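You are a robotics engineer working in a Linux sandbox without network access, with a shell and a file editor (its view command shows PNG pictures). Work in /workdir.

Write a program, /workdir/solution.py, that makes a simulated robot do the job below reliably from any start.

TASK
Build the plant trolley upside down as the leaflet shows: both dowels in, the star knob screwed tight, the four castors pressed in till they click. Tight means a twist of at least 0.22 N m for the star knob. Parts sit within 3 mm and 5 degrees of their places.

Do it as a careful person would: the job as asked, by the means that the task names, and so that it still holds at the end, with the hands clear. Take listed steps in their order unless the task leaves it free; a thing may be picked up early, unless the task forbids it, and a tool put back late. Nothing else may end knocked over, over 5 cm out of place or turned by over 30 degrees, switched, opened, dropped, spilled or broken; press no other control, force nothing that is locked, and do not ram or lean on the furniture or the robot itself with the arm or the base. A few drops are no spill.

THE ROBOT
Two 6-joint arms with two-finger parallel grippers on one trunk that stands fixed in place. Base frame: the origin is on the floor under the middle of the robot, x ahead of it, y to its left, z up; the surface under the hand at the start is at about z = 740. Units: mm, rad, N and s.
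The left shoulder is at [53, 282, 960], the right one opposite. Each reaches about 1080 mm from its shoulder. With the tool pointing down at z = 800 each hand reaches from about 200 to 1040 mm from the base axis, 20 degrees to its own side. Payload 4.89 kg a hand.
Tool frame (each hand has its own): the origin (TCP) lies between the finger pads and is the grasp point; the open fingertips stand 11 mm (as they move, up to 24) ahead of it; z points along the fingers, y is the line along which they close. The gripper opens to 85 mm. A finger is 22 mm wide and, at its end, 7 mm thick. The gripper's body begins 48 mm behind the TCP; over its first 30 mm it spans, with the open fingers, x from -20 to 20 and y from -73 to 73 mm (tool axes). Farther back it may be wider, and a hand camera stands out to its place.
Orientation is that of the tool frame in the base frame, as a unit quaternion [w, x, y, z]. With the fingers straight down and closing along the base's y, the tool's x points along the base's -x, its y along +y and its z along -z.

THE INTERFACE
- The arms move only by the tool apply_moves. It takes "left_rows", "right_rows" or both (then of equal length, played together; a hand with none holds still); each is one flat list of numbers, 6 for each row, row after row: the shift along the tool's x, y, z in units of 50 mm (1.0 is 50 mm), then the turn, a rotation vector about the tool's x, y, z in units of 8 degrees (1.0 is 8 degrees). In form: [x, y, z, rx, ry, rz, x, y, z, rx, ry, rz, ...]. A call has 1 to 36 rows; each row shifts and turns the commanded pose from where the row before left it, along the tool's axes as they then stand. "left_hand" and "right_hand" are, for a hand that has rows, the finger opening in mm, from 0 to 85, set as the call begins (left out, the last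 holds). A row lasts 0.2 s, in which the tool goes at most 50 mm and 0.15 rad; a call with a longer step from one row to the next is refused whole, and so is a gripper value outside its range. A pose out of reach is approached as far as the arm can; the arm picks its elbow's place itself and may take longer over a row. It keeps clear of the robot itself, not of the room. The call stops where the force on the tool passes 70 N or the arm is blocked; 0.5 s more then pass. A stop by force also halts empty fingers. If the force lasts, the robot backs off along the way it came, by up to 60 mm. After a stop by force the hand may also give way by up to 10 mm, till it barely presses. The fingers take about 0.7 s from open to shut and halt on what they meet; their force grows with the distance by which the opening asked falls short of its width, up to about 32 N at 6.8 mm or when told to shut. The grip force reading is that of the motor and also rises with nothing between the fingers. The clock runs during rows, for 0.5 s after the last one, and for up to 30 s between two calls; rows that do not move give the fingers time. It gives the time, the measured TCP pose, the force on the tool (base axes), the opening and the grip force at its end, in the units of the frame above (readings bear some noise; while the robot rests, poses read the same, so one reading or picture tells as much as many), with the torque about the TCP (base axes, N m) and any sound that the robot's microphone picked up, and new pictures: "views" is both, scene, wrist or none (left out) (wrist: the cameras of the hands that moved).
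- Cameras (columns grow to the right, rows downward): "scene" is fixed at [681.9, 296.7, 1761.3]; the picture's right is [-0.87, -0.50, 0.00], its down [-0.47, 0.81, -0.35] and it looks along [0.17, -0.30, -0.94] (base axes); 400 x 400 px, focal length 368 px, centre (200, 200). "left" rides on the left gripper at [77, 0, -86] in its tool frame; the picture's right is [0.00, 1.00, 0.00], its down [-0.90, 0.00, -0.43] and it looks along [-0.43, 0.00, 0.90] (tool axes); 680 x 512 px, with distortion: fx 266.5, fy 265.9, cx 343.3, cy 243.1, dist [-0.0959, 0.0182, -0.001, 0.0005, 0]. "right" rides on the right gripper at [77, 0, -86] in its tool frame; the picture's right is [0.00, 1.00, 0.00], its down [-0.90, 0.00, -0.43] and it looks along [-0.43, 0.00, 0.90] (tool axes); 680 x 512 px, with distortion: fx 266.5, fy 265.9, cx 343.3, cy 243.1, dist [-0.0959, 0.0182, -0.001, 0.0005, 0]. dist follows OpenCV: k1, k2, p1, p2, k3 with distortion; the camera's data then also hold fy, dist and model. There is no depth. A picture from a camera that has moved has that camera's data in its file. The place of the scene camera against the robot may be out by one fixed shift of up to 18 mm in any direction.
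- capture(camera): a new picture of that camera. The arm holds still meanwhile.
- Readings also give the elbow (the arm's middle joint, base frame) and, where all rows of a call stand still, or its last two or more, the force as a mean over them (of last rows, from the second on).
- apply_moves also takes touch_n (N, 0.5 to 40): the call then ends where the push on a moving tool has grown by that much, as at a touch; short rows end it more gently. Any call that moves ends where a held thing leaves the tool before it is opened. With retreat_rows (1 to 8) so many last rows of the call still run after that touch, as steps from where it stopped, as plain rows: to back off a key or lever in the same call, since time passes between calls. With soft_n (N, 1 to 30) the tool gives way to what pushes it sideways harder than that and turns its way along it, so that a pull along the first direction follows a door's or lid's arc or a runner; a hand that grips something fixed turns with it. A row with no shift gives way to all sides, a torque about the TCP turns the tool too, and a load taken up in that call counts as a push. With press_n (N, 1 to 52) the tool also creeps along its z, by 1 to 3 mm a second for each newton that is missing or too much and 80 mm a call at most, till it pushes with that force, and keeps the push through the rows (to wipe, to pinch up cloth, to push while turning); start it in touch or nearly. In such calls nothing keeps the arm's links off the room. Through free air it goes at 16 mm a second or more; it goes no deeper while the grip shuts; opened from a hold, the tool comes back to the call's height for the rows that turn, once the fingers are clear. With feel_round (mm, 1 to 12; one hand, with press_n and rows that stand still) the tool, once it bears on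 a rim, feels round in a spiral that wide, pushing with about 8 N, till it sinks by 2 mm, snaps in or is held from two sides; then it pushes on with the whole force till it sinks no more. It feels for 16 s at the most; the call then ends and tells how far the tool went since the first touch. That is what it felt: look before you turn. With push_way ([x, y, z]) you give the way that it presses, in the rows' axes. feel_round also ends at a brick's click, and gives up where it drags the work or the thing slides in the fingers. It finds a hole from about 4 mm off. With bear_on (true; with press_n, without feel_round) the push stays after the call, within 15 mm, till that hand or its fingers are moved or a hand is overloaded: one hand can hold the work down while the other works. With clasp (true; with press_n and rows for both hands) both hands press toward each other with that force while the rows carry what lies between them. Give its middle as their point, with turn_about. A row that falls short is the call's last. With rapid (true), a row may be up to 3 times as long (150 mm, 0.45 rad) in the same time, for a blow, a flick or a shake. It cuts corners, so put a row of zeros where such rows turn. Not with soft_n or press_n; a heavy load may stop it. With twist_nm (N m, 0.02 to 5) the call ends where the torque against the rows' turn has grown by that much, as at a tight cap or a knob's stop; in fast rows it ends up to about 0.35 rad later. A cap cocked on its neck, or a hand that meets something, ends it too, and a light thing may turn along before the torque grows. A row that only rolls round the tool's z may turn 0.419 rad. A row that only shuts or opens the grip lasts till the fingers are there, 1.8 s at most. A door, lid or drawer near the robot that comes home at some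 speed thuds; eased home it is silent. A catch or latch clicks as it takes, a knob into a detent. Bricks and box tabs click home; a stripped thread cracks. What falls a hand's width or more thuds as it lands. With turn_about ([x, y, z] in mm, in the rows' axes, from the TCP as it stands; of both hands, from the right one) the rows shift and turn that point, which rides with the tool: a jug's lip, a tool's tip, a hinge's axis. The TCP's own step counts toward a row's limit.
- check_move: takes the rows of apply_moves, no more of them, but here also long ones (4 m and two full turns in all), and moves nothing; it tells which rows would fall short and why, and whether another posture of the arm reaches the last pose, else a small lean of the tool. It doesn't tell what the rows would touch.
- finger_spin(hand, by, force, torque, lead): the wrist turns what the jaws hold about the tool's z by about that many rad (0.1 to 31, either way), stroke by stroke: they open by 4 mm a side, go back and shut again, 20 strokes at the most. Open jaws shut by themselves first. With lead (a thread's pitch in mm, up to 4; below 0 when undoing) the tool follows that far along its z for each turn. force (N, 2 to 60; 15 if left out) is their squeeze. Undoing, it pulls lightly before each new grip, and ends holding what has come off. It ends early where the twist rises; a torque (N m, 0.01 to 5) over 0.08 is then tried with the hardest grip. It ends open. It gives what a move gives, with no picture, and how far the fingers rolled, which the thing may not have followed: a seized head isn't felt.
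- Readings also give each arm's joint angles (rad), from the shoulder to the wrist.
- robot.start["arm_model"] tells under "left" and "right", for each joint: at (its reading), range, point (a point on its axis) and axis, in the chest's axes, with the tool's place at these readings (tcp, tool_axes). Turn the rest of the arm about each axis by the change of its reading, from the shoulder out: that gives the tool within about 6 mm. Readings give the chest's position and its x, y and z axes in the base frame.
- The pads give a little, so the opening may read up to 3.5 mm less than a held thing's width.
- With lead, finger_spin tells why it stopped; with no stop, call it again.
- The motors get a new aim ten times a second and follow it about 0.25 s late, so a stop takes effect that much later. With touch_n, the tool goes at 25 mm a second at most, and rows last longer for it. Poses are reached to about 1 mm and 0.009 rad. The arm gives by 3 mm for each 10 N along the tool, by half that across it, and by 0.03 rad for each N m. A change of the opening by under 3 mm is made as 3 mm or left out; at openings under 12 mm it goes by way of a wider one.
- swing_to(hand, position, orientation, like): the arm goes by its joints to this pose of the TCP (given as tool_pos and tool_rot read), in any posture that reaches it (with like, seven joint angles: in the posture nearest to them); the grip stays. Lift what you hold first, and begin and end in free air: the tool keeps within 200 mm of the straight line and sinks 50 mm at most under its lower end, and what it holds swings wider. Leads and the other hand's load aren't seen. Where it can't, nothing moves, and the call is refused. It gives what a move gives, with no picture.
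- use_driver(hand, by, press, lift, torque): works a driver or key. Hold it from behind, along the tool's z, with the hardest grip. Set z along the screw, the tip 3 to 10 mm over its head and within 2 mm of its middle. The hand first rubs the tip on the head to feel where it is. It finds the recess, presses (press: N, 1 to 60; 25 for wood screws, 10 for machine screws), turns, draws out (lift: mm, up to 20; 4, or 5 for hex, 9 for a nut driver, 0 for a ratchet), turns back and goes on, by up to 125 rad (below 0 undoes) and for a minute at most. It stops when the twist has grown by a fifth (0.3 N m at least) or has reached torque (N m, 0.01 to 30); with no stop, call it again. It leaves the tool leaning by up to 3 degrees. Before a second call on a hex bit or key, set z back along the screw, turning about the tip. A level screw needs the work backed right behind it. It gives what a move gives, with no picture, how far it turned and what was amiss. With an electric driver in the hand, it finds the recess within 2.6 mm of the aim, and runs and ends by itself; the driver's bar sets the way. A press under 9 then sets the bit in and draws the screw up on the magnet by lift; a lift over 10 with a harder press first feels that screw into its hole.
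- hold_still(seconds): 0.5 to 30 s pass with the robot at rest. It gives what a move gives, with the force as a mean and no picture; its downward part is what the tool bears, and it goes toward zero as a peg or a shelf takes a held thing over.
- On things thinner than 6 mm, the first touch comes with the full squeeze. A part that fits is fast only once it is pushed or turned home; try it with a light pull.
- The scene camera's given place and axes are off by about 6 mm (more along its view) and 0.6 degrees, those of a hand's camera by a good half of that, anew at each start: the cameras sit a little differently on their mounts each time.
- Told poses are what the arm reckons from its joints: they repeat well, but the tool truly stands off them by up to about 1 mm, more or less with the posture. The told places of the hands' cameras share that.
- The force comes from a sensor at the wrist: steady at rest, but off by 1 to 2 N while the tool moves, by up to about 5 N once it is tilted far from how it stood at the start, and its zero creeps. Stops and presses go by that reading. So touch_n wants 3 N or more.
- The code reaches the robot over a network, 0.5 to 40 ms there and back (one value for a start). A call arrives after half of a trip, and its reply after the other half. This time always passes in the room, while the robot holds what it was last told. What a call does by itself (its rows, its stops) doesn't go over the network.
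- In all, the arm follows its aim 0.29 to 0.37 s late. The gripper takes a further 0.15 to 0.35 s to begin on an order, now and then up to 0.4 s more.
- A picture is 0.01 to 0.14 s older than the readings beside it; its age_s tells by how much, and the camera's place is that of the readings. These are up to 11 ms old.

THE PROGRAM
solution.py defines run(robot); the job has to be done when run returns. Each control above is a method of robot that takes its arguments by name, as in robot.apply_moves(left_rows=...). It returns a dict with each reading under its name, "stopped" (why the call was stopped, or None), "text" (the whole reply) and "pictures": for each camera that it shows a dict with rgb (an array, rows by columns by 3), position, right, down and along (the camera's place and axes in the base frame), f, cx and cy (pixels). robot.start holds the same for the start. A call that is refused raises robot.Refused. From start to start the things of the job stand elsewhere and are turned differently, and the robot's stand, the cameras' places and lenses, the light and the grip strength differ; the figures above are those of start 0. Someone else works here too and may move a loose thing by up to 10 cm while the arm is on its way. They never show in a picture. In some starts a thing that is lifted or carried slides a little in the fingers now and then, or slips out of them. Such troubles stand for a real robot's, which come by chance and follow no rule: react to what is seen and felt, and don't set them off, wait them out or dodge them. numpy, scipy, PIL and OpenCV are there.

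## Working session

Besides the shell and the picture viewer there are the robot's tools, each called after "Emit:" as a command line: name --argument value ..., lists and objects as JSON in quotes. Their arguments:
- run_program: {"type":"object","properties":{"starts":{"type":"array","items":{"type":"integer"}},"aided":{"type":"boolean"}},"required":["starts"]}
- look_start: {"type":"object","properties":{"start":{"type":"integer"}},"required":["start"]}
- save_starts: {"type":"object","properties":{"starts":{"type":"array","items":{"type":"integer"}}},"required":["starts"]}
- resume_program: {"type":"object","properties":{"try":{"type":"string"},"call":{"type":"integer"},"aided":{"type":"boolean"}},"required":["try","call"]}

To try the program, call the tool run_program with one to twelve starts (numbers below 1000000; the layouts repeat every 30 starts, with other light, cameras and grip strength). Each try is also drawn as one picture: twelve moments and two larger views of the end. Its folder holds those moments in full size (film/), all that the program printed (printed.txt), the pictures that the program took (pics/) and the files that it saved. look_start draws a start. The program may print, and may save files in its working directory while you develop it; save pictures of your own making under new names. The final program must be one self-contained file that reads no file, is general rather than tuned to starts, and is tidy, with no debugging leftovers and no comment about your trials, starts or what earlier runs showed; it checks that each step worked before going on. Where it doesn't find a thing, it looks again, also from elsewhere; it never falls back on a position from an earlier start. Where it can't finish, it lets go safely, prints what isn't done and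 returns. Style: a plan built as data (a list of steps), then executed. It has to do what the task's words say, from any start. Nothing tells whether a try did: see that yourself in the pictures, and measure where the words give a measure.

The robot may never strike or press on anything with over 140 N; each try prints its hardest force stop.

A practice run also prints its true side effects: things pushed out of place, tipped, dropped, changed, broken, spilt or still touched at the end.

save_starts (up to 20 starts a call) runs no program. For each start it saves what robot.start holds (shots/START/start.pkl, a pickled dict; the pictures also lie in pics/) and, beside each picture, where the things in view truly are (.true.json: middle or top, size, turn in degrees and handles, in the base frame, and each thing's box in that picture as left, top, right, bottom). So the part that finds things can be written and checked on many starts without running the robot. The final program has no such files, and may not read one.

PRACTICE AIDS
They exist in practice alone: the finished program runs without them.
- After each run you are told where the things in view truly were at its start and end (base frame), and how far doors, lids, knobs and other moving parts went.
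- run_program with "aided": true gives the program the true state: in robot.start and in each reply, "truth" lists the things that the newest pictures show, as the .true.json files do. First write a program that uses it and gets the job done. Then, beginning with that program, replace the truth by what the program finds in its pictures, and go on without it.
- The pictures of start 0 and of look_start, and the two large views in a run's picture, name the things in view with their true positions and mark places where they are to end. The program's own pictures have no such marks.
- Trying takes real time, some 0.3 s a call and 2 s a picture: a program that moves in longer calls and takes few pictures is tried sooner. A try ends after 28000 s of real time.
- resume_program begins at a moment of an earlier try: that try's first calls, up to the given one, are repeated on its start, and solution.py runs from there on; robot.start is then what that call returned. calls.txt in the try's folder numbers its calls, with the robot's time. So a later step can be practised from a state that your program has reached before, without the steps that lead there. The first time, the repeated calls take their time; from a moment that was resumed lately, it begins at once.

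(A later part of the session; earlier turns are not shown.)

```bash
cd /workdir; f=runs/024_start11/printed.txt; grep -n "PLAN\|^[a-z]" $f | head -14| cut -c1-180;  n=$(grep -n "PLAN star knob" $f | head -1 | cut -d: -f1); sed -n "$((n+1)),$((n+32))p" $f | cut -c1-190
```

```text
14:PLAN dowel [840.7 229.7 770.6] left cost 0.01 w 10 slant 0.0 | az -40 lean 35 cam 0.6 spare 244 roll 142 -> [965.2 100.4 772.5] az -50 lean 35 cam 0.6 spare 80 roll 141 
25:PLAN dowel [900.9 229.5 769.9] left cost 0.01 w 10 slant 0.0 | az -30 lean 35 cam 0.6 spare 192 roll 154 -> [965.5 -20.2 774.3] az -45 lean 35 cam 0.6 spare 44 roll 154 
36:done: put in the dowels
37:PLAN lower batten [936.2 301.8 775.4] left cost 0.82 w 40 slant -12 | az -12 lean 45 cam 0.7 spare 236 roll 168 -> [965.7  40.  779.9] az -90 lean 45 cam 0.7 spare 8 roll 92 
48:done: lay the lower batten over stud and dowels
49:PLAN upper batten [936.2 387.9 775.4] left cost 0.60 w 40 slant 18 | az 18 lean 40 cam 0.6 spare 222 roll -170 -> [965.8  39.8 780.6] az -0 lean 40 cam 0.6 spare 109 roll -166 
53:lay the upper batten across it: the upper batten slipped out of the fingers
54:PLAN upper batten [933.2 400.7 774.9] left cost 0.14 w 40 slant 0 | az 19 lean 40 cam 0.6 spare 221 roll -168 -> [965.8  39.8 780.6] az -0 lean 40 cam 0.6 spare 109 roll -166 
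65:done: lay the upper batten across it
66:PLAN star knob [ 850.1 -130.2  771.9] left cost 0.65 w 35.5 slant 0.0 | az -60 lean 45 cam 0.7 spare 101 roll 149 -> [965.5  39.6 806. ] az -26 lean 45 cam 0.7 spare 97 roll 170
85:screw the star knob tight: the star knob is not seen in its place
86:PLAN star knob [966.1  39.4 805.1] left cost 0.58 w 35.5 slant 0.0 | az -63 lean 45 cam 0.7 spare 63 roll 133 -> [966.7  39.9 805.6] az -26 lean 45 cam 0.7 spare 96 roll 170 
91:screw the star knob tight: the deck is nowhere to be seen
94:PLAN star knob [965.9  40.5 808.8] left cost 0.55 w 35.5 slant 0.0 | az -62 lean 45 cam 0.7 spare 64 roll 133 -> [966.7  40.  805.8] az -27 lean 45 cam 0.7 spare 96 roll 170 
  v42 located star knob at [ 850.6 -130.   773.4] yaw -60.0 tilt 0.0 sup 0.74 | err [0.6 0.  2.2] true yaw 0.0 tilt 0
  [164 324s] l jaws=0 p[ 845.8 -121.4  783. ] e[-0.1  0.3 -0.4] er[-0.2  0.4 -0.3] F[ 0.6  0.  -0.2] gap 35.6 spare 101 roll 149  
  v43 hold d[-3.   0.3  2.3 -0.   0.7  0. ] star knob at [924.5  59.4 835. ] yaw -26.2 tilt 0.9 sup 0.79 | err [-0.5  0.3  0.8] true yaw 34.0 tilt 6
  v43 work d[-0.1  0.1 -0.1] deck at [965.5  39.7 771.1] yaw -90.0 tilt 0.4 sup 0.95 | err [ 0.5 -0.3  1.1] true yaw -90.0 tilt 0
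  v44 hold d[ 0.   0.2 -0.1 -0.   0.   0. ] star knob at [966.3  39.9 823. ] yaw -25.7 tilt 0.7 sup 0.79 | err [-0.7 -0.1  0.8] true yaw 34.0 tilt 5
  v44 work d[-0.  -0.1 -0. ] deck at [965.5  39.6 771.1] yaw -90.0 tilt 0.4 sup 0.92 | err [ 0.5 -0.4  1.1] true yaw -90.0 tilt 0
  [172 336s] l touch_n=5 p[957.2  44.1 826.1] e[0. 0. 0.] er[-0.  0.  0.] F[ 1.2 -0.3  0.4] gap 35.6 spare 96 roll 170 the force on the tool changed by as much as was as 
  [173 339s] l  p[965.3  49.3 825.7] e[0.2 0.5 3.8] er[-0.1 -0.1 -0. ] F[3.4 0.1 6.5] gap 35.6 spare 9 roll 101  
  [174 340s] l  p[965.4  49.3 825.8] e[ 0.3  0.5 -0.1] er[-0.  -0.1 -0.2] F[-0.4  0.2  0.4] gap 35.6 spare 8 roll 101  
  [175 341s] l  p[965.5  48.8 827.5] e[ 0.4 -0.1 -2.5] er[ 0.1  0.  -0.1] F[ 0.4  0.1 -7.8] gap 35.6 spare 8 roll 101  
  [176 342s] l  p[965.8  48.2 825.8] e[ 0.7 -0.6 -0.1] er[-0.1 -0.2 -0.2] F[ 1.1 -2.2  0.1] gap 35.6 spare 8 roll 101  
  [248 648s] l jaws=0 twist_nm=0.45 p[959.7  47.8 819. ] e[0. 0. 0.] er[-0. -0.  0.] F[ 0.6 -1.2  0.5] gap 35.6 spare 72 roll 139 the torque grew by the amount asked; the commanded pose is n
  [249 650s] l  p[961.4  48.2 819. ] e[0.4 0.4 0.6] er[-0.  -0.   2.1] F[ 3.2 -0.4  0.4] gap 35.6 spare 70 roll 138  
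  [250 651s] l  p[961.4  47.7 819. ] e[ 0.  -0.2  0.5] er[-0.1  0.3  1.6] F[-7.8  1.4 -0.5] gap 35.6 spare 65 roll 135  
  [251 653s] l  p[961.6  47.7 818.9] e[-0.1 -0.4  0.4] er[0.  0.5 2.1] F[-12.5   3.3   1.5] gap 36.0 spare 61 roll 133  
  [252 655s] l  p[962.1  48.4 819.1] e[-0.   0.1  0.6] er[0.1 0.5 2.4] F[-13.6   2.4   0.5] gap 36.0 spare 57 roll 130  
  [253 656s] l  p[962.1  48.1 819. ] e[ 0.1 -0.2  0.5] er[-0.2  0.4  1.6] F[-4.4  0.7 -0.2] gap 36.0 spare 57 roll 130  
  v46 located star knob at [966.4  39.2 807.3] yaw -68.1 tilt 0.0 sup 0.38 | err [ 1.4 -0.8  3.1] true yaw -3.0 tilt 0 <<<<
screw the star knob tight: the star knob is not seen in its place
PLAN star knob [966.1  39.4 805.1] left cost 0.58 w 35.5 slant 0.0 | az -63 lean 45 cam 0.7 spare 63 roll 133 -> [966.7  39.9 805.6] az -26 lean 45 cam 0.7 spare 96 roll 170 
  v50 located star knob at [965.8  39.8 805.5] yaw -62.7 tilt 0.0 sup 0.87 | err [ 0.8 -0.2  1.3] true yaw -3.0 tilt 0
  [273 694s] l jaws=0 p[961.4  47.4 815.3] e[-0.1 -0.9 -0.1] er[0.2 0.1 0.2] F[-0.3  0.9  1.8] gap 35.6 spare 63 roll 133  
  v51 hold d[-0.2  0.1  0.3 -0.   0.   0. ] star knob at [926.4  60.  839.7] yaw -25.9 tilt 0.4 sup 0.58 | err [ 0.4 -0.1  0.5] true yaw 34.0 tilt 0
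  v51 work d[-0.   0.1  0.2] deck at [966.7  39.9 771.1] yaw -92.6 tilt 0.3 sup 0.07 | err [ 40.7 -20.1 -32.9] true yaw -55.0 tilt 0 <<<<
screw the star knob tight: the deck is nowhere to be seen
  v58 hold d[-1.3 -0.3  0.9  0.   0.5 -0. ] star knob at [966.2  40.5 826.2] yaw -62.4 tilt 0.8 sup 0.63 | err [ 0.3  0.5 -1. ] true yaw -2.0 tilt 4
  [303 755s] l touch_n=5 p[961.8  47.8 820.5] e[0. 0. 0.] er[0. 0. 0.] F[ 0.6 -0.3 -7.5] gap 35.6 spare 62 roll 133 the force on the tool changed by as much as was as 
PLAN star knob [965.9  40.5 808.8] left cost 0.55 w 35.5 slant 0.0 | az -62 lean 45 cam 0.7 spare 64 roll 133 -> [966.7  40.  805.8] az -27 lean 45 cam 0.7 spare 96 roll 170 
  v60 located star knob at [966.   39.4 808.9] yaw -62.0 tilt 0.0 sup 0.85 | err [1.  0.4 0.7] true yaw -2.0 tilt 2
  [316 779s] l jaws=0 p[961.1  48.1 819.4] e[-0.4  0.3  0.5] er[-0.3  0.1 -0.2] F[-2.   0.4  0.8] gap 35.6 spare 64 roll 134  
  v61 hold d[-0.3  0.1 -0.  -0.   0.  -0. ] star knob at [926.   60.7 839.1] yaw -26.9 tilt 0.5 sup 0.57 | err [-0.  -0.3 -0.1] true yaw 33.0 tilt 2
  v61 work d[-0.2 -0.5 -1.1] deck at [966.5  39.3 770. ] yaw -92.5 tilt 0.3 sup 0.10 | err [ 40.5 -20.6 -34. ] true yaw -57.0 tilt 2 <<<<
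```

```bash
cd /workdir; f=runs/024_start10/printed.txt; sed -n '14,200p' $f | grep -v "jaws=0 p\|  p\[.*F.*gap \(9\|10\|40\)" | cut -c1-175 | head -88
```

```text
PLAN dowel [840.5 230.3 769.5] left cost 0.01 w 10 slant 0.0 | az -40 lean 35 cam 0.6 spare 245 roll 143 -> [965.5  99.  771.7] az -50 lean 35 cam 0.6 spare 80 roll 141 
  v14 located dowel at [840.2 229.9 767.7] yaw -39.7 tilt 0.0 sup 0.63 | err [ 0.2 -0.1 -0.3] true yaw -90.0 tilt 0
  v15 hold d[-3.  -0.1  2.9  0.  -0.9  0. ] dowel at [935.9 133.7 802.7] yaw -50.0 tilt 0.6 sup 0.73 | err [-0.1  0.7 -3.3] true yaw -97.0 tilt 1 <<<<
  v15 work d[-0.   1.6  0.9] deck at [965.4  40.5 769.6] yaw -90.0 tilt 0.1 sup 0.91 | err [ 0.4  0.6 -0.4] true yaw -90.0 tilt 0
  v16 hold d[ 0.2  0.   0.2 -0.   0.  -0. ] dowel at [966.1 100.3 790.6] yaw -50.2 tilt 0.2 sup 0.76 | err [ 0.1  0.3 -3.4] true yaw -97.0 tilt 1 <<<<
  v16 work d[-0.1 -0.1  0.1] deck at [965.3  40.4 769.7] yaw -90.0 tilt 0.1 sup 0.94 | err [ 0.3  0.4 -0.3] true yaw -90.0 tilt 0
  [46 122s] l touch_n=5 p[960.4 105.7 801.2] e[-0.1 -0.2  0.6] er[ 0.2 -0.2 -0.1] F[-0.4  1.7  0. ] gap 9.8 spare 83 roll 141  
  v18 located dowel at [965.8 100.2 769.2] yaw -50.2 tilt 0.0 sup 0.66 | err [ 0.8  0.2 -3.8] true yaw -96.0 tilt 0 <<<<
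PLAN dowel [900.8 230.3 768.9] left cost 0.01 w 10 slant 0.0 | az -30 lean 35 cam 0.6 spare 192 roll 154 -> [965.6 -19.6 772.9] az -45 lean 35 cam 0.6 spare 44 roll 154 
  v20 located dowel at [900.7 230.3 769.4] yaw -29.8 tilt 0.0 sup 0.66 | err [0.7 0.3 1.4] true yaw -90.0 tilt 0
  v21 hold d[-3.1 -0.   3.3  0.  -1.1  0. ] dowel at [933.   12.5 803.2] yaw -45.3 tilt 1.2 sup 0.76 | err [ 0.   0.5 -3.8] true yaw -106.0 tilt 2 <<<<
  v21 work d[-0.2  0.  -0.1] deck at [965.5  40.4 769.8] yaw -90.0 tilt 0.1 sup 0.91 | err [ 0.5  0.4 -0.2] true yaw -90.0 tilt 0
  v22 hold d[ 0.2 -0.1  0.2  0.   0.   0. ] dowel at [965.6 -19.8 791.1] yaw -44.9 tilt 0.1 sup 0.73 | err [ 0.6  0.2 -3.9] true yaw -105.0 tilt 2 <<<<
  v22 work d[ 0.1 -0.1 -0.1] deck at [965.6  40.3 769.7] yaw -90.0 tilt 0.0 sup 0.97 | err [ 0.6  0.3 -0.3] true yaw -90.0 tilt 0
  [74 166s] l touch_n=5 p[958.9 -13.4 802.3] e[-0.7  0.4  0.3] er[-0.1  0.1  0.2] F[ 0.1 -0.3 -0.5] gap 10.1 spare 48 roll 154  
  v24 located dowel at [965.5 -20.1 766.9] yaw -44.9 tilt 0.0 sup 0.61 | err [ 0.5 -0.1 -6.1] true yaw -105.0 tilt 0 <<<<
done: put in the dowels
PLAN lower batten [935.8 302.4 774.2] left cost 0.82 w 40 slant -12 | az -12 lean 45 cam 0.7 spare 237 roll 168 -> [965.5  40.2 778.7] az -90 lean 45 cam 0.7 spare 8 roll 92 
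  v26 located lower batten at [935.2 302.2 774. ] yaw 0.0 tilt 0.0 sup 0.87 | err [0.2 0.2 0. ] true yaw 0.0 tilt 0
  v27 hold d[-0.7 -0.  -0.6 -0.  -0.2  0.1] lower batten at [965.2  86.5 829. ] yaw -90.0 tilt 0.7 sup 0.78 | err [ 0.2 -0.5  0. ] true yaw -90.0 tilt 1
  v27 work d[0.4 0.3 0.3] deck at [965.8  40.5 770. ] yaw -90.0 tilt 0.1 sup 0.95 | err [ 0.8  0.5 -0. ] true yaw -90.0 tilt 0
  v28 hold d[-2.  -0.1 -0.6  0.   0.4 -0.1] lower batten at [965.5  41.7 814. ] yaw -89.9 tilt 0.5 sup 0.83 | err [0.5 0.7 0. ] true yaw -90.0 tilt 1
  v28 work d[-0.1 -0.1 -0.2] deck at [965.7  40.4 769.7] yaw -90.0 tilt 0.1 sup 0.96 | err [ 0.7  0.4 -0.3] true yaw -90.0 tilt 0
  [103 212s] l touch_n=5 p[966.2  88.4 797.4] e[0. 0. 0.] er[-0.  0. -0.] F[ 1.  -0.7  0.4] gap 40.2 spare 7 roll 92 the force on the tool changed by as much as was as 
  v30 located lower batten at [966.2  40.  779.3] yaw -90.4 tilt 0.0 sup 0.87 | err [0.2 1.  0.3] true yaw -90.0 tilt 0
done: lay the lower batten over stud and dowels
PLAN upper batten [935.7 388.4 774.3] left cost 0.59 w 40 slant 18 | az 18 lean 40 cam 0.6 spare 223 roll -170 -> [966.2  40.  779.3] az -0 lean 40 cam 0.6 spare 108 roll -166
  v32 located upper batten at [935.3 388.2 774. ] yaw 0.1 tilt 0.0 sup 0.97 | err [ 0.3  0.2 -0. ] true yaw 0.0 tilt 0
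  v33 hold d[ 0.7 -0.1  0.7  0.  -0.1 -0.1] upper batten at [921.8  40.8 831.9] yaw -0.3 tilt 0.4 sup 0.94 | err [-0.2  0.8 -0.1] true yaw 0.0 tilt 1
  v33 work d[ 0. -0. -0.] lower batten at [966.1  39.5 778.8] yaw -90.4 tilt 0.1 sup 0.91 | err [ 0.1  0.5 -0.2] true yaw -90.0 tilt 0
  v34 hold d[ 0.   0.2  0.3 -0.   0.1  0. ] upper batten at [966.3  39.5 814.3] yaw -0.3 tilt 0.4 sup 0.92 | err [ 0.3  0.5 -0.7] true yaw 0.0 tilt 1
  v34 work d[-0.  -0.1  0. ] lower batten at [965.9  39.1 779. ] yaw -90.4 tilt 0.1 sup 0.89 | err [-0.1  0.1 -0. ] true yaw -90.0 tilt 0
  [131 262s] l touch_n=5 p[915.4  40.1 798.9] e[0. 0. 0.] er[-0. -0. -0.] F[-1.2 -0.9  0.4] gap 40.2 spare 109 roll -166 the force on the tool changed by as much as was as 
  v36 located upper batten at [966.5  39.4 778.9] yaw -0.2 tilt 0.0 sup 0.98 | err [ 0.5  0.4 -0.1] true yaw 0.0 tilt 0
done: lay the upper batten across it
PLAN star knob [ 850.3 -130.9  770. ] left cost 0.66 w 35.5 slant 0.0 | az -60 lean 45 cam 0.7 spare 101 roll 149 -> [965.7  40.  804.3] az -26 lean 45 cam 0.7 spare 97 roll 1
  v38 located star knob at [ 850.1 -129.6  771.6] yaw -59.9 tilt 0.0 sup 0.70 | err [0.1 0.4 0.4] true yaw 0.0 tilt 0
  v39 hold d[-0.2  0.   0.5  0.   0.  -0. ] star knob at [925.8  59.6 838. ] yaw -26.1 tilt 0.3 sup 0.74 | err [-0.2  0.6 -0.2] true yaw 34.0 tilt 0
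  v39 work d[-0.1  0.3  0.3] deck at [965.7  40.3 769.9] yaw -90.0 tilt 0.1 sup 0.95 | err [ 0.6  0.3 -0.1] true yaw -90.0 tilt 0
  v40 hold d[-0.1 -0.  -0.   0.   0.  -0.1] star knob at [965.   40.9 821.5] yaw -26.1 tilt 0.3 sup 0.75 | err [ 0.  -0.1 -0.7] true yaw 34.0 tilt 0
  v40 work d[-0.2  0.  -0. ] deck at [965.5  40.3 769.8] yaw -90.0 tilt 0.1 sup 0.97 | err [ 0.4  0.3 -0.2] true yaw -90.0 tilt 0
  [161 314s] l touch_n=5 p[957.3  43.6 822.2] e[0. 0. 0.] er[ 0. -0. -0.] F[-0.3 -1.6 -0.6] gap 35.5 spare 96 roll 170 the force on the tool changed by as much as was as 
  [162 317s] l  p[965.   49.  822.2] e[0.1 0.3 4.2] er[-0.1 -0.   0.2] F[0.9 0.1 5.5] gap 35.5 spare 10 roll 102  
  [163 318s] l  p[965.   48.9 822.3] e[0.1 0.2 0.3] er[-0.1  0.1  0.1] F[ 0.3  0.2 -0.7] gap 35.5 spare 9 roll 102  
  [164 319s] l  p[964.9  48.3 823.4] e[-0.  -0.4 -2.6] er[0.1 0.2 0.1] F[-0.2 -0.6 -8.5] gap 35.5 spare 9 roll 101  
  [165 321s] l  p[964.9  48.6 822.1] e[-0.  -0.1  0.1] er[-0.1  0.1  0.1] F[ 1.   0.3 -2.3] gap 35.5 spare 9 roll 102  
  [217 539s] l  p[957.7  43.4 816.4] e[ 0.4 -0.3 -0.6] er[ 0.2  0.1 -0.2] F[ 0.  -1.3 -1.1] gap 56.2 spare 95 roll 170  
  [238 629s] l jaws=0 twist_nm=0.45 p[961.3  47.5 814.7] e[0. 0. 0.] er[ 0.  0. -0.] F[ 1.  -2.1 -1.8] gap 35.5 spare 64 roll 134 the torque grew by the amount asked; the comm
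  [239 630s] l  p[961.5  47.4 814.6] e[ 0.  -0.4  0. ] er[-0.2 -0.   1.5] F[-0.6  0.2  0.4] gap 35.5 spare 63 roll 133  
  [240 632s] l  p[961.7  47.7 814.6] e[-0.2 -0.2  0. ] er[-0.1  0.1  2.1] F[ 3.5 -2.1 -0.8] gap 35.5 spare 60 roll 131  
  [241 633s] l  p[962.   47.7 814.5] e[-0.3 -0.4 -0.1] er[-0.   0.2  2.5] F[ 4.  -2.9 -1.1] gap 35.5 spare 55 roll 128  
  [242 634s] l  p[962.4  47.9 814.4] e[-0.3 -0.4 -0.2] er[ 0.1 -0.   2.2] F[-7.6  2.  -1.7] gap 35.5 spare 50 roll 125  
  [243 636s] l  p[962.8  48.2 814.2] e[-0.3 -0.2 -0.4] er[-0.1 -0.1  2.4] F[-6.2 -0.2 -1.2] gap 35.9 spare 46 roll 122  
  [244 637s] l  p[963.1  48.2 814.2] e[-0.4 -0.3 -0.3] er[-0.   0.2  2.4] F[-7.2  1.3 -0.9] gap 35.9 spare 40 roll 118  
  [245 638s] l  p[963.1  48.3 814.2] e[-0.2 -0.1 -0.3] er[-0.   0.2  1.4] F[-5.6  1.  -1.3] gap 35.9 spare 40 roll 118  
  v42 located star knob at [965.6  40.6 804.2] yaw -72.2 tilt 0.0 sup 0.86 | err [0.6 0.6 0. ] true yaw -12.0 tilt 0
done: screw the star knob tight
PLAN castor [ 845.1 -227.2  802.3] left cost 1.20 w 23 slant 0.0 | az -90 lean 60 cam 0.9 spare 18 roll 125 -> [1075.8   29.5  819.1] az -33 lean 60 cam 0.9 spare 7 roll 168 
  v44 located castor at [ 845.5 -225.7  803.2] yaw -90.2 tilt 0.0 sup 0.72 | err [0.6 0.5 0.1] true yaw -90.0 tilt 0
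  v45 hold d[ 0.3 -0.  -0.3  0.   0.2  0.1] castor at [1037.4   53.5  860. ] yaw -32.9 tilt 0.3 sup 0.66 | err [0.6 0.7 0.8] true yaw -33.0 tilt 1
  v45 work d[-0. -0.  0.] upper batten at [966.   39.6 778.9] yaw -2.5 tilt 0.0 sup 0.78 | err [ 0.   0.6 -0.1] true yaw -3.0 tilt 0
  v46 hold d[ 0.5  0.1 -0.3  0.   0.1  0.1] castor at [1074.8   28.8  843.3] yaw -32.9 tilt 0.5 sup 0.64 | err [ 0.1 -0.   1.2] true yaw -33.0 tilt 1
  v46 work d[ 0.  0. -0.] upper batten at [966.   39.6 778.9] yaw -2.5 tilt 0.0 sup 0.70 | err [-0.   0.6 -0.1] true yaw -3.0 tilt 0
  [270 680s] l touch_n=5 p[1060.4   38.8  822.7] e[ 0.2 -0.2  2.3] er[-0.3 -0.2  0.1] F[-1.  -1.8  2. ] gap 23.0 spare 8 roll 168  
  [271 682s] l  p[1060.1   38.8  821.1] e[-0.1 -0.1 14.9] er[-0.5 -1.   0. ] F[-7.7 -0.2 19. ] gap 22.6 spare 8 roll 168  snap
  [272 684s] l  p[1060.2   38.7  821.2] e[-0.  -0.2  0.6] er[-0.6 -0.8 -0. ] F[-0.4 -2.   0.5] gap 22.6 spare 8 roll 168  snap
  v48 located castor at [1074.9   29.3  820.2] yaw -32.6 tilt 0.0 sup 0.71 | err [0.  0.5 1.1] true yaw -32.0 tilt 0
PLAN castor [ 924.6 -312.1  802.7] right cost 0.48 w 26 slant 0.0 | az 89 lean 50 cam 0.8 spare 59 roll -70 -> [962.2 131.8 819.1] az 42 lean 50 cam 0.8 spare 16 roll -165 
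  v50 located castor at [ 925.2 -312.1  802.8] yaw -90.5 tilt 0.0 sup 0.79 | err [ 0.3 -0.8 -0.3] true yaw -90.0 tilt 0
  v51 hold d[0.1 0.6 0.1 0.  0.  0. ] castor at [929.5 100.7 859.2] yaw -137.7 tilt 0.2 sup 0.75 | err [ 0.1 -1.8  0. ] true yaw -137.0 tilt 1
  v51 work d[ 0.  0. -0.] lower batten at [966.   37.8 778.1] yaw -92.8 tilt 0.1 sup 0.92 | err [-0.  -1.2 -0.9] true yaw -93.0 tilt 0
  v52 hold d[-0.   0.1  0.   0.   0.  -0. ] castor at [962.6 130.5 841.2] yaw -137.7 tilt 0.2 sup 0.75 | err [ 0.3 -1.   0.1] true yaw -137.0 tilt 1
  v52 work d[ 0. -0.  0.] lower batten at [966.2  37.7 777.8] yaw -92.7 tilt 0.1 sup 0.69 | err [ 0.2 -1.3 -1.2] true yaw -93.0 tilt 0
  [298 731s] r touch_n=5 p[962.2 131.1 819.2] e[-0.1  0.3  2.6] er[-0.  -0.3  0.1] F[-1.9  0.8  5.5] gap 26.1 spare 17 roll -165  
  [299 733s] r  p[961.9 130.6 818. ] e[-0.4 -0.1 15.3] er[ 0.3 -0.9  0. ] F[-6.4 -2.6 22.6] gap 26.1 spare 18 roll -165  snap
  [300 734s] r  p[962.1 130.7 818.2] e[-0.2 -0.   0.6] er[-0.  -0.1  0.1] F[-1.1  1.5  5.5] gap 26.1 spare 17 roll -165  snap
  v54 located castor at [962.6 130.4 818.7] yaw -137.2 tilt 0.0 sup 0.76 | err [ 0.2 -1.1 -0.4] true yaw -137.0 tilt 0
PLAN castor [ 924.7 -227.2  802.6] right cost 0.12 w 26 slant 0.0 | az 89 lean 50 cam 0.8 spare 64 roll -78 -> [959.3 -72.8 817.8] az 82 lean 50 cam 0.8 spare 36 roll -105 
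  v56 located castor at [ 925.2 -227.1  803. ] yaw -90.0 tilt 0.0 sup 0.80 | err [ 0.2 -0.9 -0.1] true yaw -90.0 tilt 0
  v57 hold d[-0.2  0.1  0.1 -0.   0.   0. ] castor at [ 954.2 -117.6  857.8] yaw -98.1 tilt 0.5 sup 0.74 | err [ 0.4 -1.3 -0.3] true yaw -99.0 tilt 1
  v57 work d[-0.1  0.1  0. ] lower batten at [966.   38.8 777.2] yaw -92.8 tilt 0.2 sup 0.95 | err [-0.  -0.2 -1.8] true yaw -93.0 tilt 0
  v58 hold d[-0.1  0.2 -0.1 -0.   0.   0.1] castor at [960.6 -72.5 840.6] yaw -98.0 tilt 0.3 sup 0.73 | err [ 0.9 -1.2 -0.5] true yaw -99.0 tilt 0
  v58 work d[-0.   0.1  0. ] lower batten at [966.3  38.5 777.3] yaw -92.7 tilt 0.3 sup 0.94 | err [ 0.3 -0.5 -1.7] true yaw -93.0 tilt 0
  [326 776s] r touch_n=5 p[959.6 -72.9 819.1] e[0. 0. 0.] er[-0.  0. -0.] F[-3.2  1.5  1.6] gap 26.1 spare 34 roll -104 the force on the tool changed by as much as was as 
  [327 778s] r  p[959.4 -73.7 817.4] e[-0.2 -0.8 14.8] er[ 0.8 -0.6  0.1] F[-9.7  0.1 26.5] gap 26.1 spare 36 roll -104  snap
  [328 780s] r  p[959.5 -73.4 817.6] e[-0.1 -0.5  0.7] er[ 0.2 -0.3  0.1] F[-2.4  1.2  2.9] gap 26.1 spare 35 roll -104  snap
  v60 located castor at [959.8 -72.7 819.1] yaw -97.4 tilt 0.0 sup 0.76 | err [ 0.1 -1.4  0. ] true yaw -98.0 tilt 0
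PLAN castor [ 845.  -312.2  802.5] right cost 0.08 w 26 slant 0.0 | az 90 lean 50 cam 0.8 spare 133 roll -66 -> [869.   32.7 817.2] az 102 lean 50 cam 0.8 spare 36 roll -85 
```

```bash
cd /workdir; ls; ls src dev runs | head -100; wc -l src/*; cat dev/build.sh; cat dev/sub.py
```

```text
dev
kin.py
pics
runs
shots
solution.py
src
start0
truth.py
dev:
aided.py
ba.py
base.py
build.sh
c1.py
c2.py
c3.py
col.py
crop.py
e1.py
e10.py
e11.py
e12.py
e2.py
e3.py
e4.py
e5.py
e6.py
e7.py
e8.py
e9.py
g1.py
mont.py
motion.py
mounts.pkl
q.py
r1.py
r2.py
sub.py
t.py
vis0.py

runs:
002_start1
004_start0
005_start0
006_start0
007_start0
008_start0
009_start0
010_start0
011_start0
012_start0
013_start0
014_start0
015_start0
016_start0
017_start1
018_start2
018_start3
018_start4
018_start5
018_start6
018_start7
018_start8
018_start9
019_start6
020_start10
020_start11
021_start10
022_start10
023_start10
024_start10
024_start11

src:
a_geometry.py
b_shapes.py
c_parts.py
d_vision.py
e_arms.py
f_floor.py
g_planner.py
h_cell.py
i_plan.py
z_dev.py
   86 src/a_geometry.py
  102 src/b_shapes.py
  146 src/c_parts.py
  245 src/d_vision.py
  142 src/e_arms.py
   65 src/f_floor.py
   69 src/g_planner.py
  382 src/h_cell.py
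   42 src/i_plan.py
   91 src/z_dev.py
 1370 total
#!/bin/bash
# build.sh            -> final program;  build.sh dev ['python line' ...] -> with logging
cd /workdir; cat src/[a-y]_*.py > solution.py
if [ "$1" = dev ]; then shift; cat src/z_dev.py >> solution.py; for l in "$@"; do echo "$l" >> solution.py; done; fi
python -m pyflakes solution.py 2>/dev/null; python -c "import solution" && wc -l solution.py
def sub(f,a,b,n=1):
    f='/workdir/src/'+f;s=open(f).read(); assert a in s,(f,a); open(f,'w').write(s.replace(a,b,n))
def between(f,a,b,new):
    f='/workdir/src/'+f;s=open(f).read();i=s.index(a);j=s.index(b,i) if b else len(s);open(f,'w').write(s[:i]+new+s[j:])
```

```bash
cd /workdir; cat src/a_geometry.py src/b_shapes.py src/c_parts.py
```

```text
"""Builds the plant trolley upside down: dowels, crossed battens, star knob, castors.

Each part is found by fitting its shape to the hand cameras' pictures. The plan at the end of
the file says where each part goes and how it is made fast there. Units: mm, N, degrees.
"""
from dataclasses import dataclass, replace
from functools import lru_cache
from itertools import product

import cv2
import numpy as np
from scipy.ndimage import maximum_filter
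from scipy.spatial import ConvexHull
from scipy.spatial.transform import Rotation

TABLE = 740.0
ALONG, ACROSS, UP = np.eye(3)


class Trouble(Exception):
    """A step did not work out; the message says what was seen or felt."""


# ------------------------------------------------------------------ geometry

def norm(vectors):
    return np.linalg.norm(vectors, axis=-1)


def unit(vectors):
    return vectors / (norm(vectors)[..., None] + 1e-12)


def wrap(angle, period=360.0):
    return (angle + period / 2) % period - period / 2


def shift(*offset):
    """Poses are 4 x 4 matrices; this one only moves."""
    pose = np.eye(4)
    pose[:3, 3] = np.ravel(offset)
    return pose


def turn(vector):
    """The pose that turns by this rotation vector, given in degrees."""
    pose = np.eye(4)
    pose[:3, :3] = cv2.Rodrigues(np.radians(np.asarray(vector, float)))[0]
    return pose


def raised(pose, height):
    return shift(0, 0, height) @ pose


def turn_about(point, vector):
    return shift(point) @ turn(vector) @ shift(-point)


def turn_of(pose):
    return Rotation.from_matrix(pose[:3, :3]).as_rotvec(degrees=True)


def place(pose):
    return pose[..., :3, 3]


def carry(pose, points):
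    return points @ np.swapaxes(pose[..., :3, :3], -1, -2) + place(pose)[..., None, :]


def inverse(pose):
    return np.linalg.inv(pose)


def bearing(vectors):
    return np.degrees(np.arctan2(vectors[..., 1], vectors[..., 0]))


def tilt_of(pose):
    return np.degrees(np.arccos(np.clip(pose[2, 2], -1, 1)))


def attitude(azimuth, lean):
    """Tool pointing down and leaning toward the azimuth, jaws level, camera in front."""
    return turn(azimuth * UP) @ turn(-lean * ACROSS) @ turn(180 * ALONG)


# -------------------------------------------------------------------- shapes

def box(xs, ys, zs):
    return np.array(list(product(xs, ys, zs)), float)


def ring(radius, z=0.0, count=24, first=0.0):
    """Points round the z axis; the radius may differ from point to point."""
    angles = np.radians(first + np.arange(count) * 360 / count)
    return np.c_[radius * np.cos(angles), radius * np.sin(angles), np.full(count, z)]


def drum(radius, low, high, count=24, first=0.0):
    return np.vstack([ring(radius, low, count, first), ring(radius, high, count, first)])


def edge(a, b, normals):
    """Marks along a straight edge. A mark is a point, the stretch that it stands for and its two faces' normals."""
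    count = int(np.ceil(norm(b - a) ** 0.75 / 1.6))
    return np.array([[a + (b - a) * (i + 0.5) / count, (b - a) / count, *normals] for i in range(count)])


def rim(diameter, pose):
    """Marks round the mouth of a hole whose axis is the pose's z."""
    out = ring(1.0) @ pose[:3, :3].T
    normal = np.tile(pose[:3, 2], (len(out), 1))
    return np.stack([place(pose) + out * diameter / 2, np.cross(normal, out) * np.pi * diameter / len(out), normal, -out], 1)


class Solid:
    """A convex piece of a shape."""

    def __init__(self, corners):
        hull = ConvexHull(corners)
        self.corners = hull.points[hull.vertices]
        self.faces = np.unique(hull.equations.round(5), axis=0)
        marks = []
        for face, (triangle, neighbours) in enumerate(zip(hull.simplices, hull.neighbors)):
            for k, other in enumerate(neighbours):
                normals = hull.equations[[face, other], :3]
                if other > face and normals[0] @ normals[1] < 0.9999:
                    marks.append(edge(*hull.points[np.delete(triangle, k)], normals))
        self.marks = np.vstack(marks)

    def heights(self, points):
        return self.faces[:, :3] @ points.T + self.faces[:, 3:]

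    def hides(self, points, eye, margin):
        """Which of the points have this piece, grown by the margin, between them and the eye."""
        heights = self.heights(points)
        rise = self.heights(eye[None]) - heights + 1e-9
        crossing = (margin - heights) / rise
        return np.where(rise < 0, crossing, 0).max(0, initial=0) < np.where(rise > 0, crossing, 1).min(0, initial=1)


class Shape:
    """A form in its own axes: convex pieces, and the marks that a picture shows of it.

    Standing upright, it may be sunk in a hole up to the height socket.
    """

    def __init__(self, pieces, marks=(), outlined=True, socket=-np.inf):
        self.solids, self.socket = [Solid(corners) for corners in pieces], socket
        edges = []
        for solid in self.solids:
            buried = [other.heights(solid.marks[:, 0]).max(0) < 0.05 for other in self.solids if other is not solid]
            edges.append(solid.marks[~np.any(buried + [np.zeros(len(solid.marks), bool)], 0)])
        self.points = np.vstack([*pieces, np.vstack(edges)[::4, 0]])
        self.radius = norm(self.points).max()
        self.marks = np.vstack([*marks, *edges] if outlined else marks)


def fingertip(gap):
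    """How far the fingers' ends stand ahead of the TCP at this opening."""
    return np.sqrt(57.15 ** 2 - (gap / 2 - 6) ** 2) - 33


@lru_cache
def gripper(gap):
    """The gripper in the tool's axes. Its marks are the borders of the grey strips on the pads."""
    y, z = gap / 2, fingertip(gap)
    finger = [[box((-11, 11), (y, y + 7), (z - 37.5, z))],
              [box((-7.5, 7.5), (y + 7, y + 14), (z - 9,)), box((-7.5, 7.5), (y + 7, y + 19), (z - 44,))],
              [box((-19.5, 19.5), (y + 3, y + 16), (z - 50, z - 43)), box((-19.5, 19.5), (6, 20), (-88,))],
              [box((-14, 14), (y + 8, y + 36), (z - 54, z - 43)), box((-14, 14), (30, 73), (-95,))]]
    palm = np.vstack([box((-18, 18), (-24, 24), (-48,)), box((-37, 37), (-40, 40), (-100, -75))])
    marks = []
    for side in (-1, 1):
        strip = box((11,), (side * (y + 1.64), side * (y + 6.69)), (z - 37.6, z - 3.7))
        marks += [edge(strip[a], strip[b], (ALONG, UP)) for a, b in ((0, 1), (2, 3), (0, 2), (1, 3)) + ((0, 2), (1, 3)) * 2]
    pieces = [np.vstack(piece) * [1, side, 1] for piece in finger for side in (-1, 1)]
    return Shape(pieces + [palm], marks, outlined=False)


@lru_cache
def hand_points(gap):
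    """Points of the gripper and of its camera, for judging clearance."""
    y, z = gap / 2, fingertip(gap)
    tips = box((-11, -5, 5, 11), (-y - 7, -y, y, y + 7), (z - 10, z - 5, z))
    return np.vstack([tips, gripper(gap).points, box((55, 100), (-25, 0, 25), (-115, -75))])


# --------------------------------------------------------------------- parts

@dataclass(eq=False)
class Grip:
    tool: np.ndarray    # the tool's pose in the part's axes
    width: float
    cost: float         # how much less welcome it is than the best grip
    final: bool         # whether the part can be fitted with it, or only moved
    slant: float = 0.0  # the open jaws may stand askew by so much; they turn the part as they shut

    @property
    def opening(self):
        return round(self.width + 20)

    @property
    def approach(self):
        return turn_about(place(self.tool), self.slant * UP) @ self.tool if self.slant else self.tool


def grips(rest, point, azimuths, leans, width, behind=0, on_pad=(-11, 0), cost=0.0, final=True):
    """Grips on a part that lies as rest says, with the camera on either side; the first lean is the best.

    The spot on_pad (across, and back from the tip) comes so far behind the point; by default it is
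    the pads' lowest corner.
    """
    to_tcp = shift(-on_pad[0], 0, on_pad[1] - fingertip(width))
    return [Grip(inverse(rest) @ shift(point) @ turn(azimuth * UP) @ shift(-behind * ALONG) @ attitude(0, lean)
                 @ to_tcp @ turn(roll * UP), width, cost + abs(lean - leans[0]) / 100, final)
            for azimuth, lean, roll in product(azimuths, leans, (0, 180))]


@dataclass(eq=False)
class Kind:
    """A kind of part. Its origin is the middle of its coloured pieces, and z is up once it is fitted."""
    name: str
    shape: Shape
    colour: tuple       # as seen where the gripper's palm reads 70
    coloured: int       # so many of the shape's first pieces have that colour
    period: int         # degrees about z after which it is the same again
    rests: list         # the ways it can lie on a flat top; it comes in the first
    foot: tuple = (0, 0, 0)     # the point that goes to the place named in the plan
    grips: list = ()
    twins: list = (np.eye(4),)  # turns that leave it the same, and so give more grips
    yaws: list = (0, 180)       # turns about z in which it may be fitted
    lays: list = (np.eye(4),)   # the rests in which it is laid down for a change of grip
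    stroke: float = 0.0         # the hand must be free to turn it so far, clockwise, where it is fitted

    def height(self, rest):
        return -carry(rest, self.shape.points)[:, 2].min()


UPRIGHT, INVERTED, ON_SIDE, ON_OTHER_SIDE = (turn(angle * ALONG) for angle in (0, 180, 90, -90))
ANY_YAW = range(0, 360, 5)


def deck():
    shape = Shape([drum(125 / np.cos(np.pi / 8), -15, 0, 8, 22.5), drum(4, 0, 27)],
                  [rim(10.6, shift(x, 0, 0)) for x in (-60, 60)])
    return Kind("deck", shape, (156, 117, 92), 1, 180, [UPRIGHT])


def dowel():
    lying = turn(-90 * ACROSS)
    shape = Shape([drum(5, -12.8, 12.8)], socket=-2)
    return Kind("dowel", shape, (205, 176, 118), 1, 10, [UPRIGHT, lying], (0, 0, -13),
                grips(UPRIGHT, UP, [0], [35, 25, 45], 10, behind=3)
                + grips(lying, -4 * UP, [0], [40, 30, 50, 15], 10, behind=7, final=False),
                [flip @ turn(yaw * UP) for flip in (UPRIGHT, INVERTED) for yaw in range(0, 360, 10)],
                ANY_YAW, [UPRIGHT, lying])


def batten(name, colour, notch_side, holes):
    """It lies along x; holes: {x: diameter}."""
    sides = -20, 20
    pieces = [box((20.3, 120), sides, (-9, 9)), box((-120, -20.3), sides, (-9, 9)),
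              box((-20.3, 20.3), sides, (0, -9 * notch_side))]
    rims = [rim(size, face @ shift(x, 0, 0 if x == 0 and side == notch_side else 9))
            for x, size in holes.items() for side, face in ((1, UPRIGHT), (-1, INVERTED))]
    square = (grips(UPRIGHT, -6 * UP, [0, 180], [40, 35, 45, 50, 55], 40, behind=43)
              + grips(UPRIGHT, -6 * UP, [0, 180], [40, 20], 40, cost=0.5, final=False))
    askew = [replace(grip, slant=slant, cost=grip.cost + abs(slant) / 60) for grip in square for slant in range(-18, 19, 6)]
    return Kind(name, Shape(pieces, rims), colour, 3, 180, [UPRIGHT, INVERTED, ON_SIDE], (0, 0, -9), askew)


def knob():
    outline = ring(17.3 + 3.1 * np.cos(np.radians(np.arange(72) * 30)), count=72)
    lobes = [np.vstack([np.roll(outline, 6 - 12 * k, 0)[[0, 3, 4, 5, 6, 7, 8, 9, 12]], np.zeros(3)]) for k in range(6)]
    shape = Shape([np.vstack([lobe - 6.3 * UP, lobe + 6.3 * UP]) for lobe in lobes] + [drum(11.5, -16.7, -6.3)])
    return Kind("star knob", shape, (92, 93, 95), 7, 60, [UPRIGHT, INVERTED, ON_SIDE, turn(59 * ALONG)], (0, 0, -16.7),
                grips(UPRIGHT, -14 * UP, [0], [45, 50], 35.5, behind=1)
                + grips(UPRIGHT, np.zeros(3), [90], range(0, 360, 15), 40.5, on_pad=(0, 2), cost=0.5, final=False),
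                [turn(yaw * UP) for yaw in range(0, 360, 60)], range(0, 360, 2), [UPRIGHT, INVERTED, ON_SIDE], 60)


def castor():
    """Its stem points down and its wheel trails along x."""
    foot = np.array([-11, 0, -31])
    legs = [np.vstack([foot + box((-11.5, 13.7), ys, (8.6,)), *(carry(ON_SIDE, ring(8, -y, 6)) for y in ys)])
            for ys in ((9.7, 11.2), (-11.2, -9.7))]
    shape = Shape([carry(ON_SIDE, drum(19.8, -7.6, 7.6, 32)), carry(ON_SIDE, drum(13.1, -7.8, 7.8)), *legs,
                   foot + drum(13.3, 0, 8.6), foot + drum(3, -15, 0, 12)], socket=-32)
    by_fork = (grips(UPRIGHT, foot + [9, 0, 12], [0], [50, 45, 55, 60, 64], 23)
               + grips(UPRIGHT, foot + [0, 0, 6], [180], [50, 45, 55], 26)
               + grips(UPRIGHT, np.zeros(3), [0], range(0, 360, 15), 23, on_pad=(0, 14), cost=0.7))
    by_tread = [grip for rest, stem in ((ON_SIDE, 90), (ON_OTHER_SIDE, -90)) for grip in
                grips(rest, -10 * UP, [stem], [38, 32, 44], 39.5, behind=4, cost=0.5)
                + grips(rest, -10 * UP, stem + np.array([-25, 25, 155, 180, 205]), [35, 20], 39.5, 3, cost=0.7, final=False)
                + grips(rest, 1.5 * UP, stem + np.array([0, 180]), [35, 20], 39.5, 1, cost=1.2, final=False)]
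    return Kind("castor", shape, (190, 92, 80), 1, 360, [UPRIGHT, ON_SIDE, ON_OTHER_SIDE, turn(58 * ACROSS), turn(-102 * ACROSS)],
                foot, by_fork + by_tread, yaws=ANY_YAW, lays=[ON_SIDE, ON_OTHER_SIDE])


DECK, DOWEL, KNOB, CASTOR = deck(), dowel(), knob(), castor()
LOWER = batten("lower batten", (212, 201, 172), 1, {-100: 8.8, -60: 11.2, 0: 9, 60: 11.2, 100: 8.8})
UPPER = batten("upper batten", (203, 175, 130), -1, {-100: 8.8, 0: 9, 100: 8.8})
MAT_COLOUR, TABLE_COLOUR = (101, 108, 113), (215, 202, 172)


class Thing:
    """A part in the room. Once fitted it rides on its base, and moves with that."""

    def __init__(self, kind, pose, shape=None):
        self.kind, self.shape = kind, shape or kind.shape
        self.base, self.riders, self.own_pose = None, [], pose
        self.support = 0.0      # the share of its marks that the last fit found in the pictures

    @property
    def pose(self):
        return self.base.pose @ self.own_pose if self.base else self.own_pose

    @pose.setter
    def pose(self, pose):
        self.own_pose = inverse(self.base.pose) @ pose if self.base else pose

    @property
    def at(self):
        return place(self.pose)

    def pieces(self):
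        return [carry(self.pose, solid.corners) for solid in self.shape.solids]

    def take_on(self, rider):
        rider.base, rider.own_pose = self, inverse(self.pose) @ rider.pose
        self.riders.append(rider)
```

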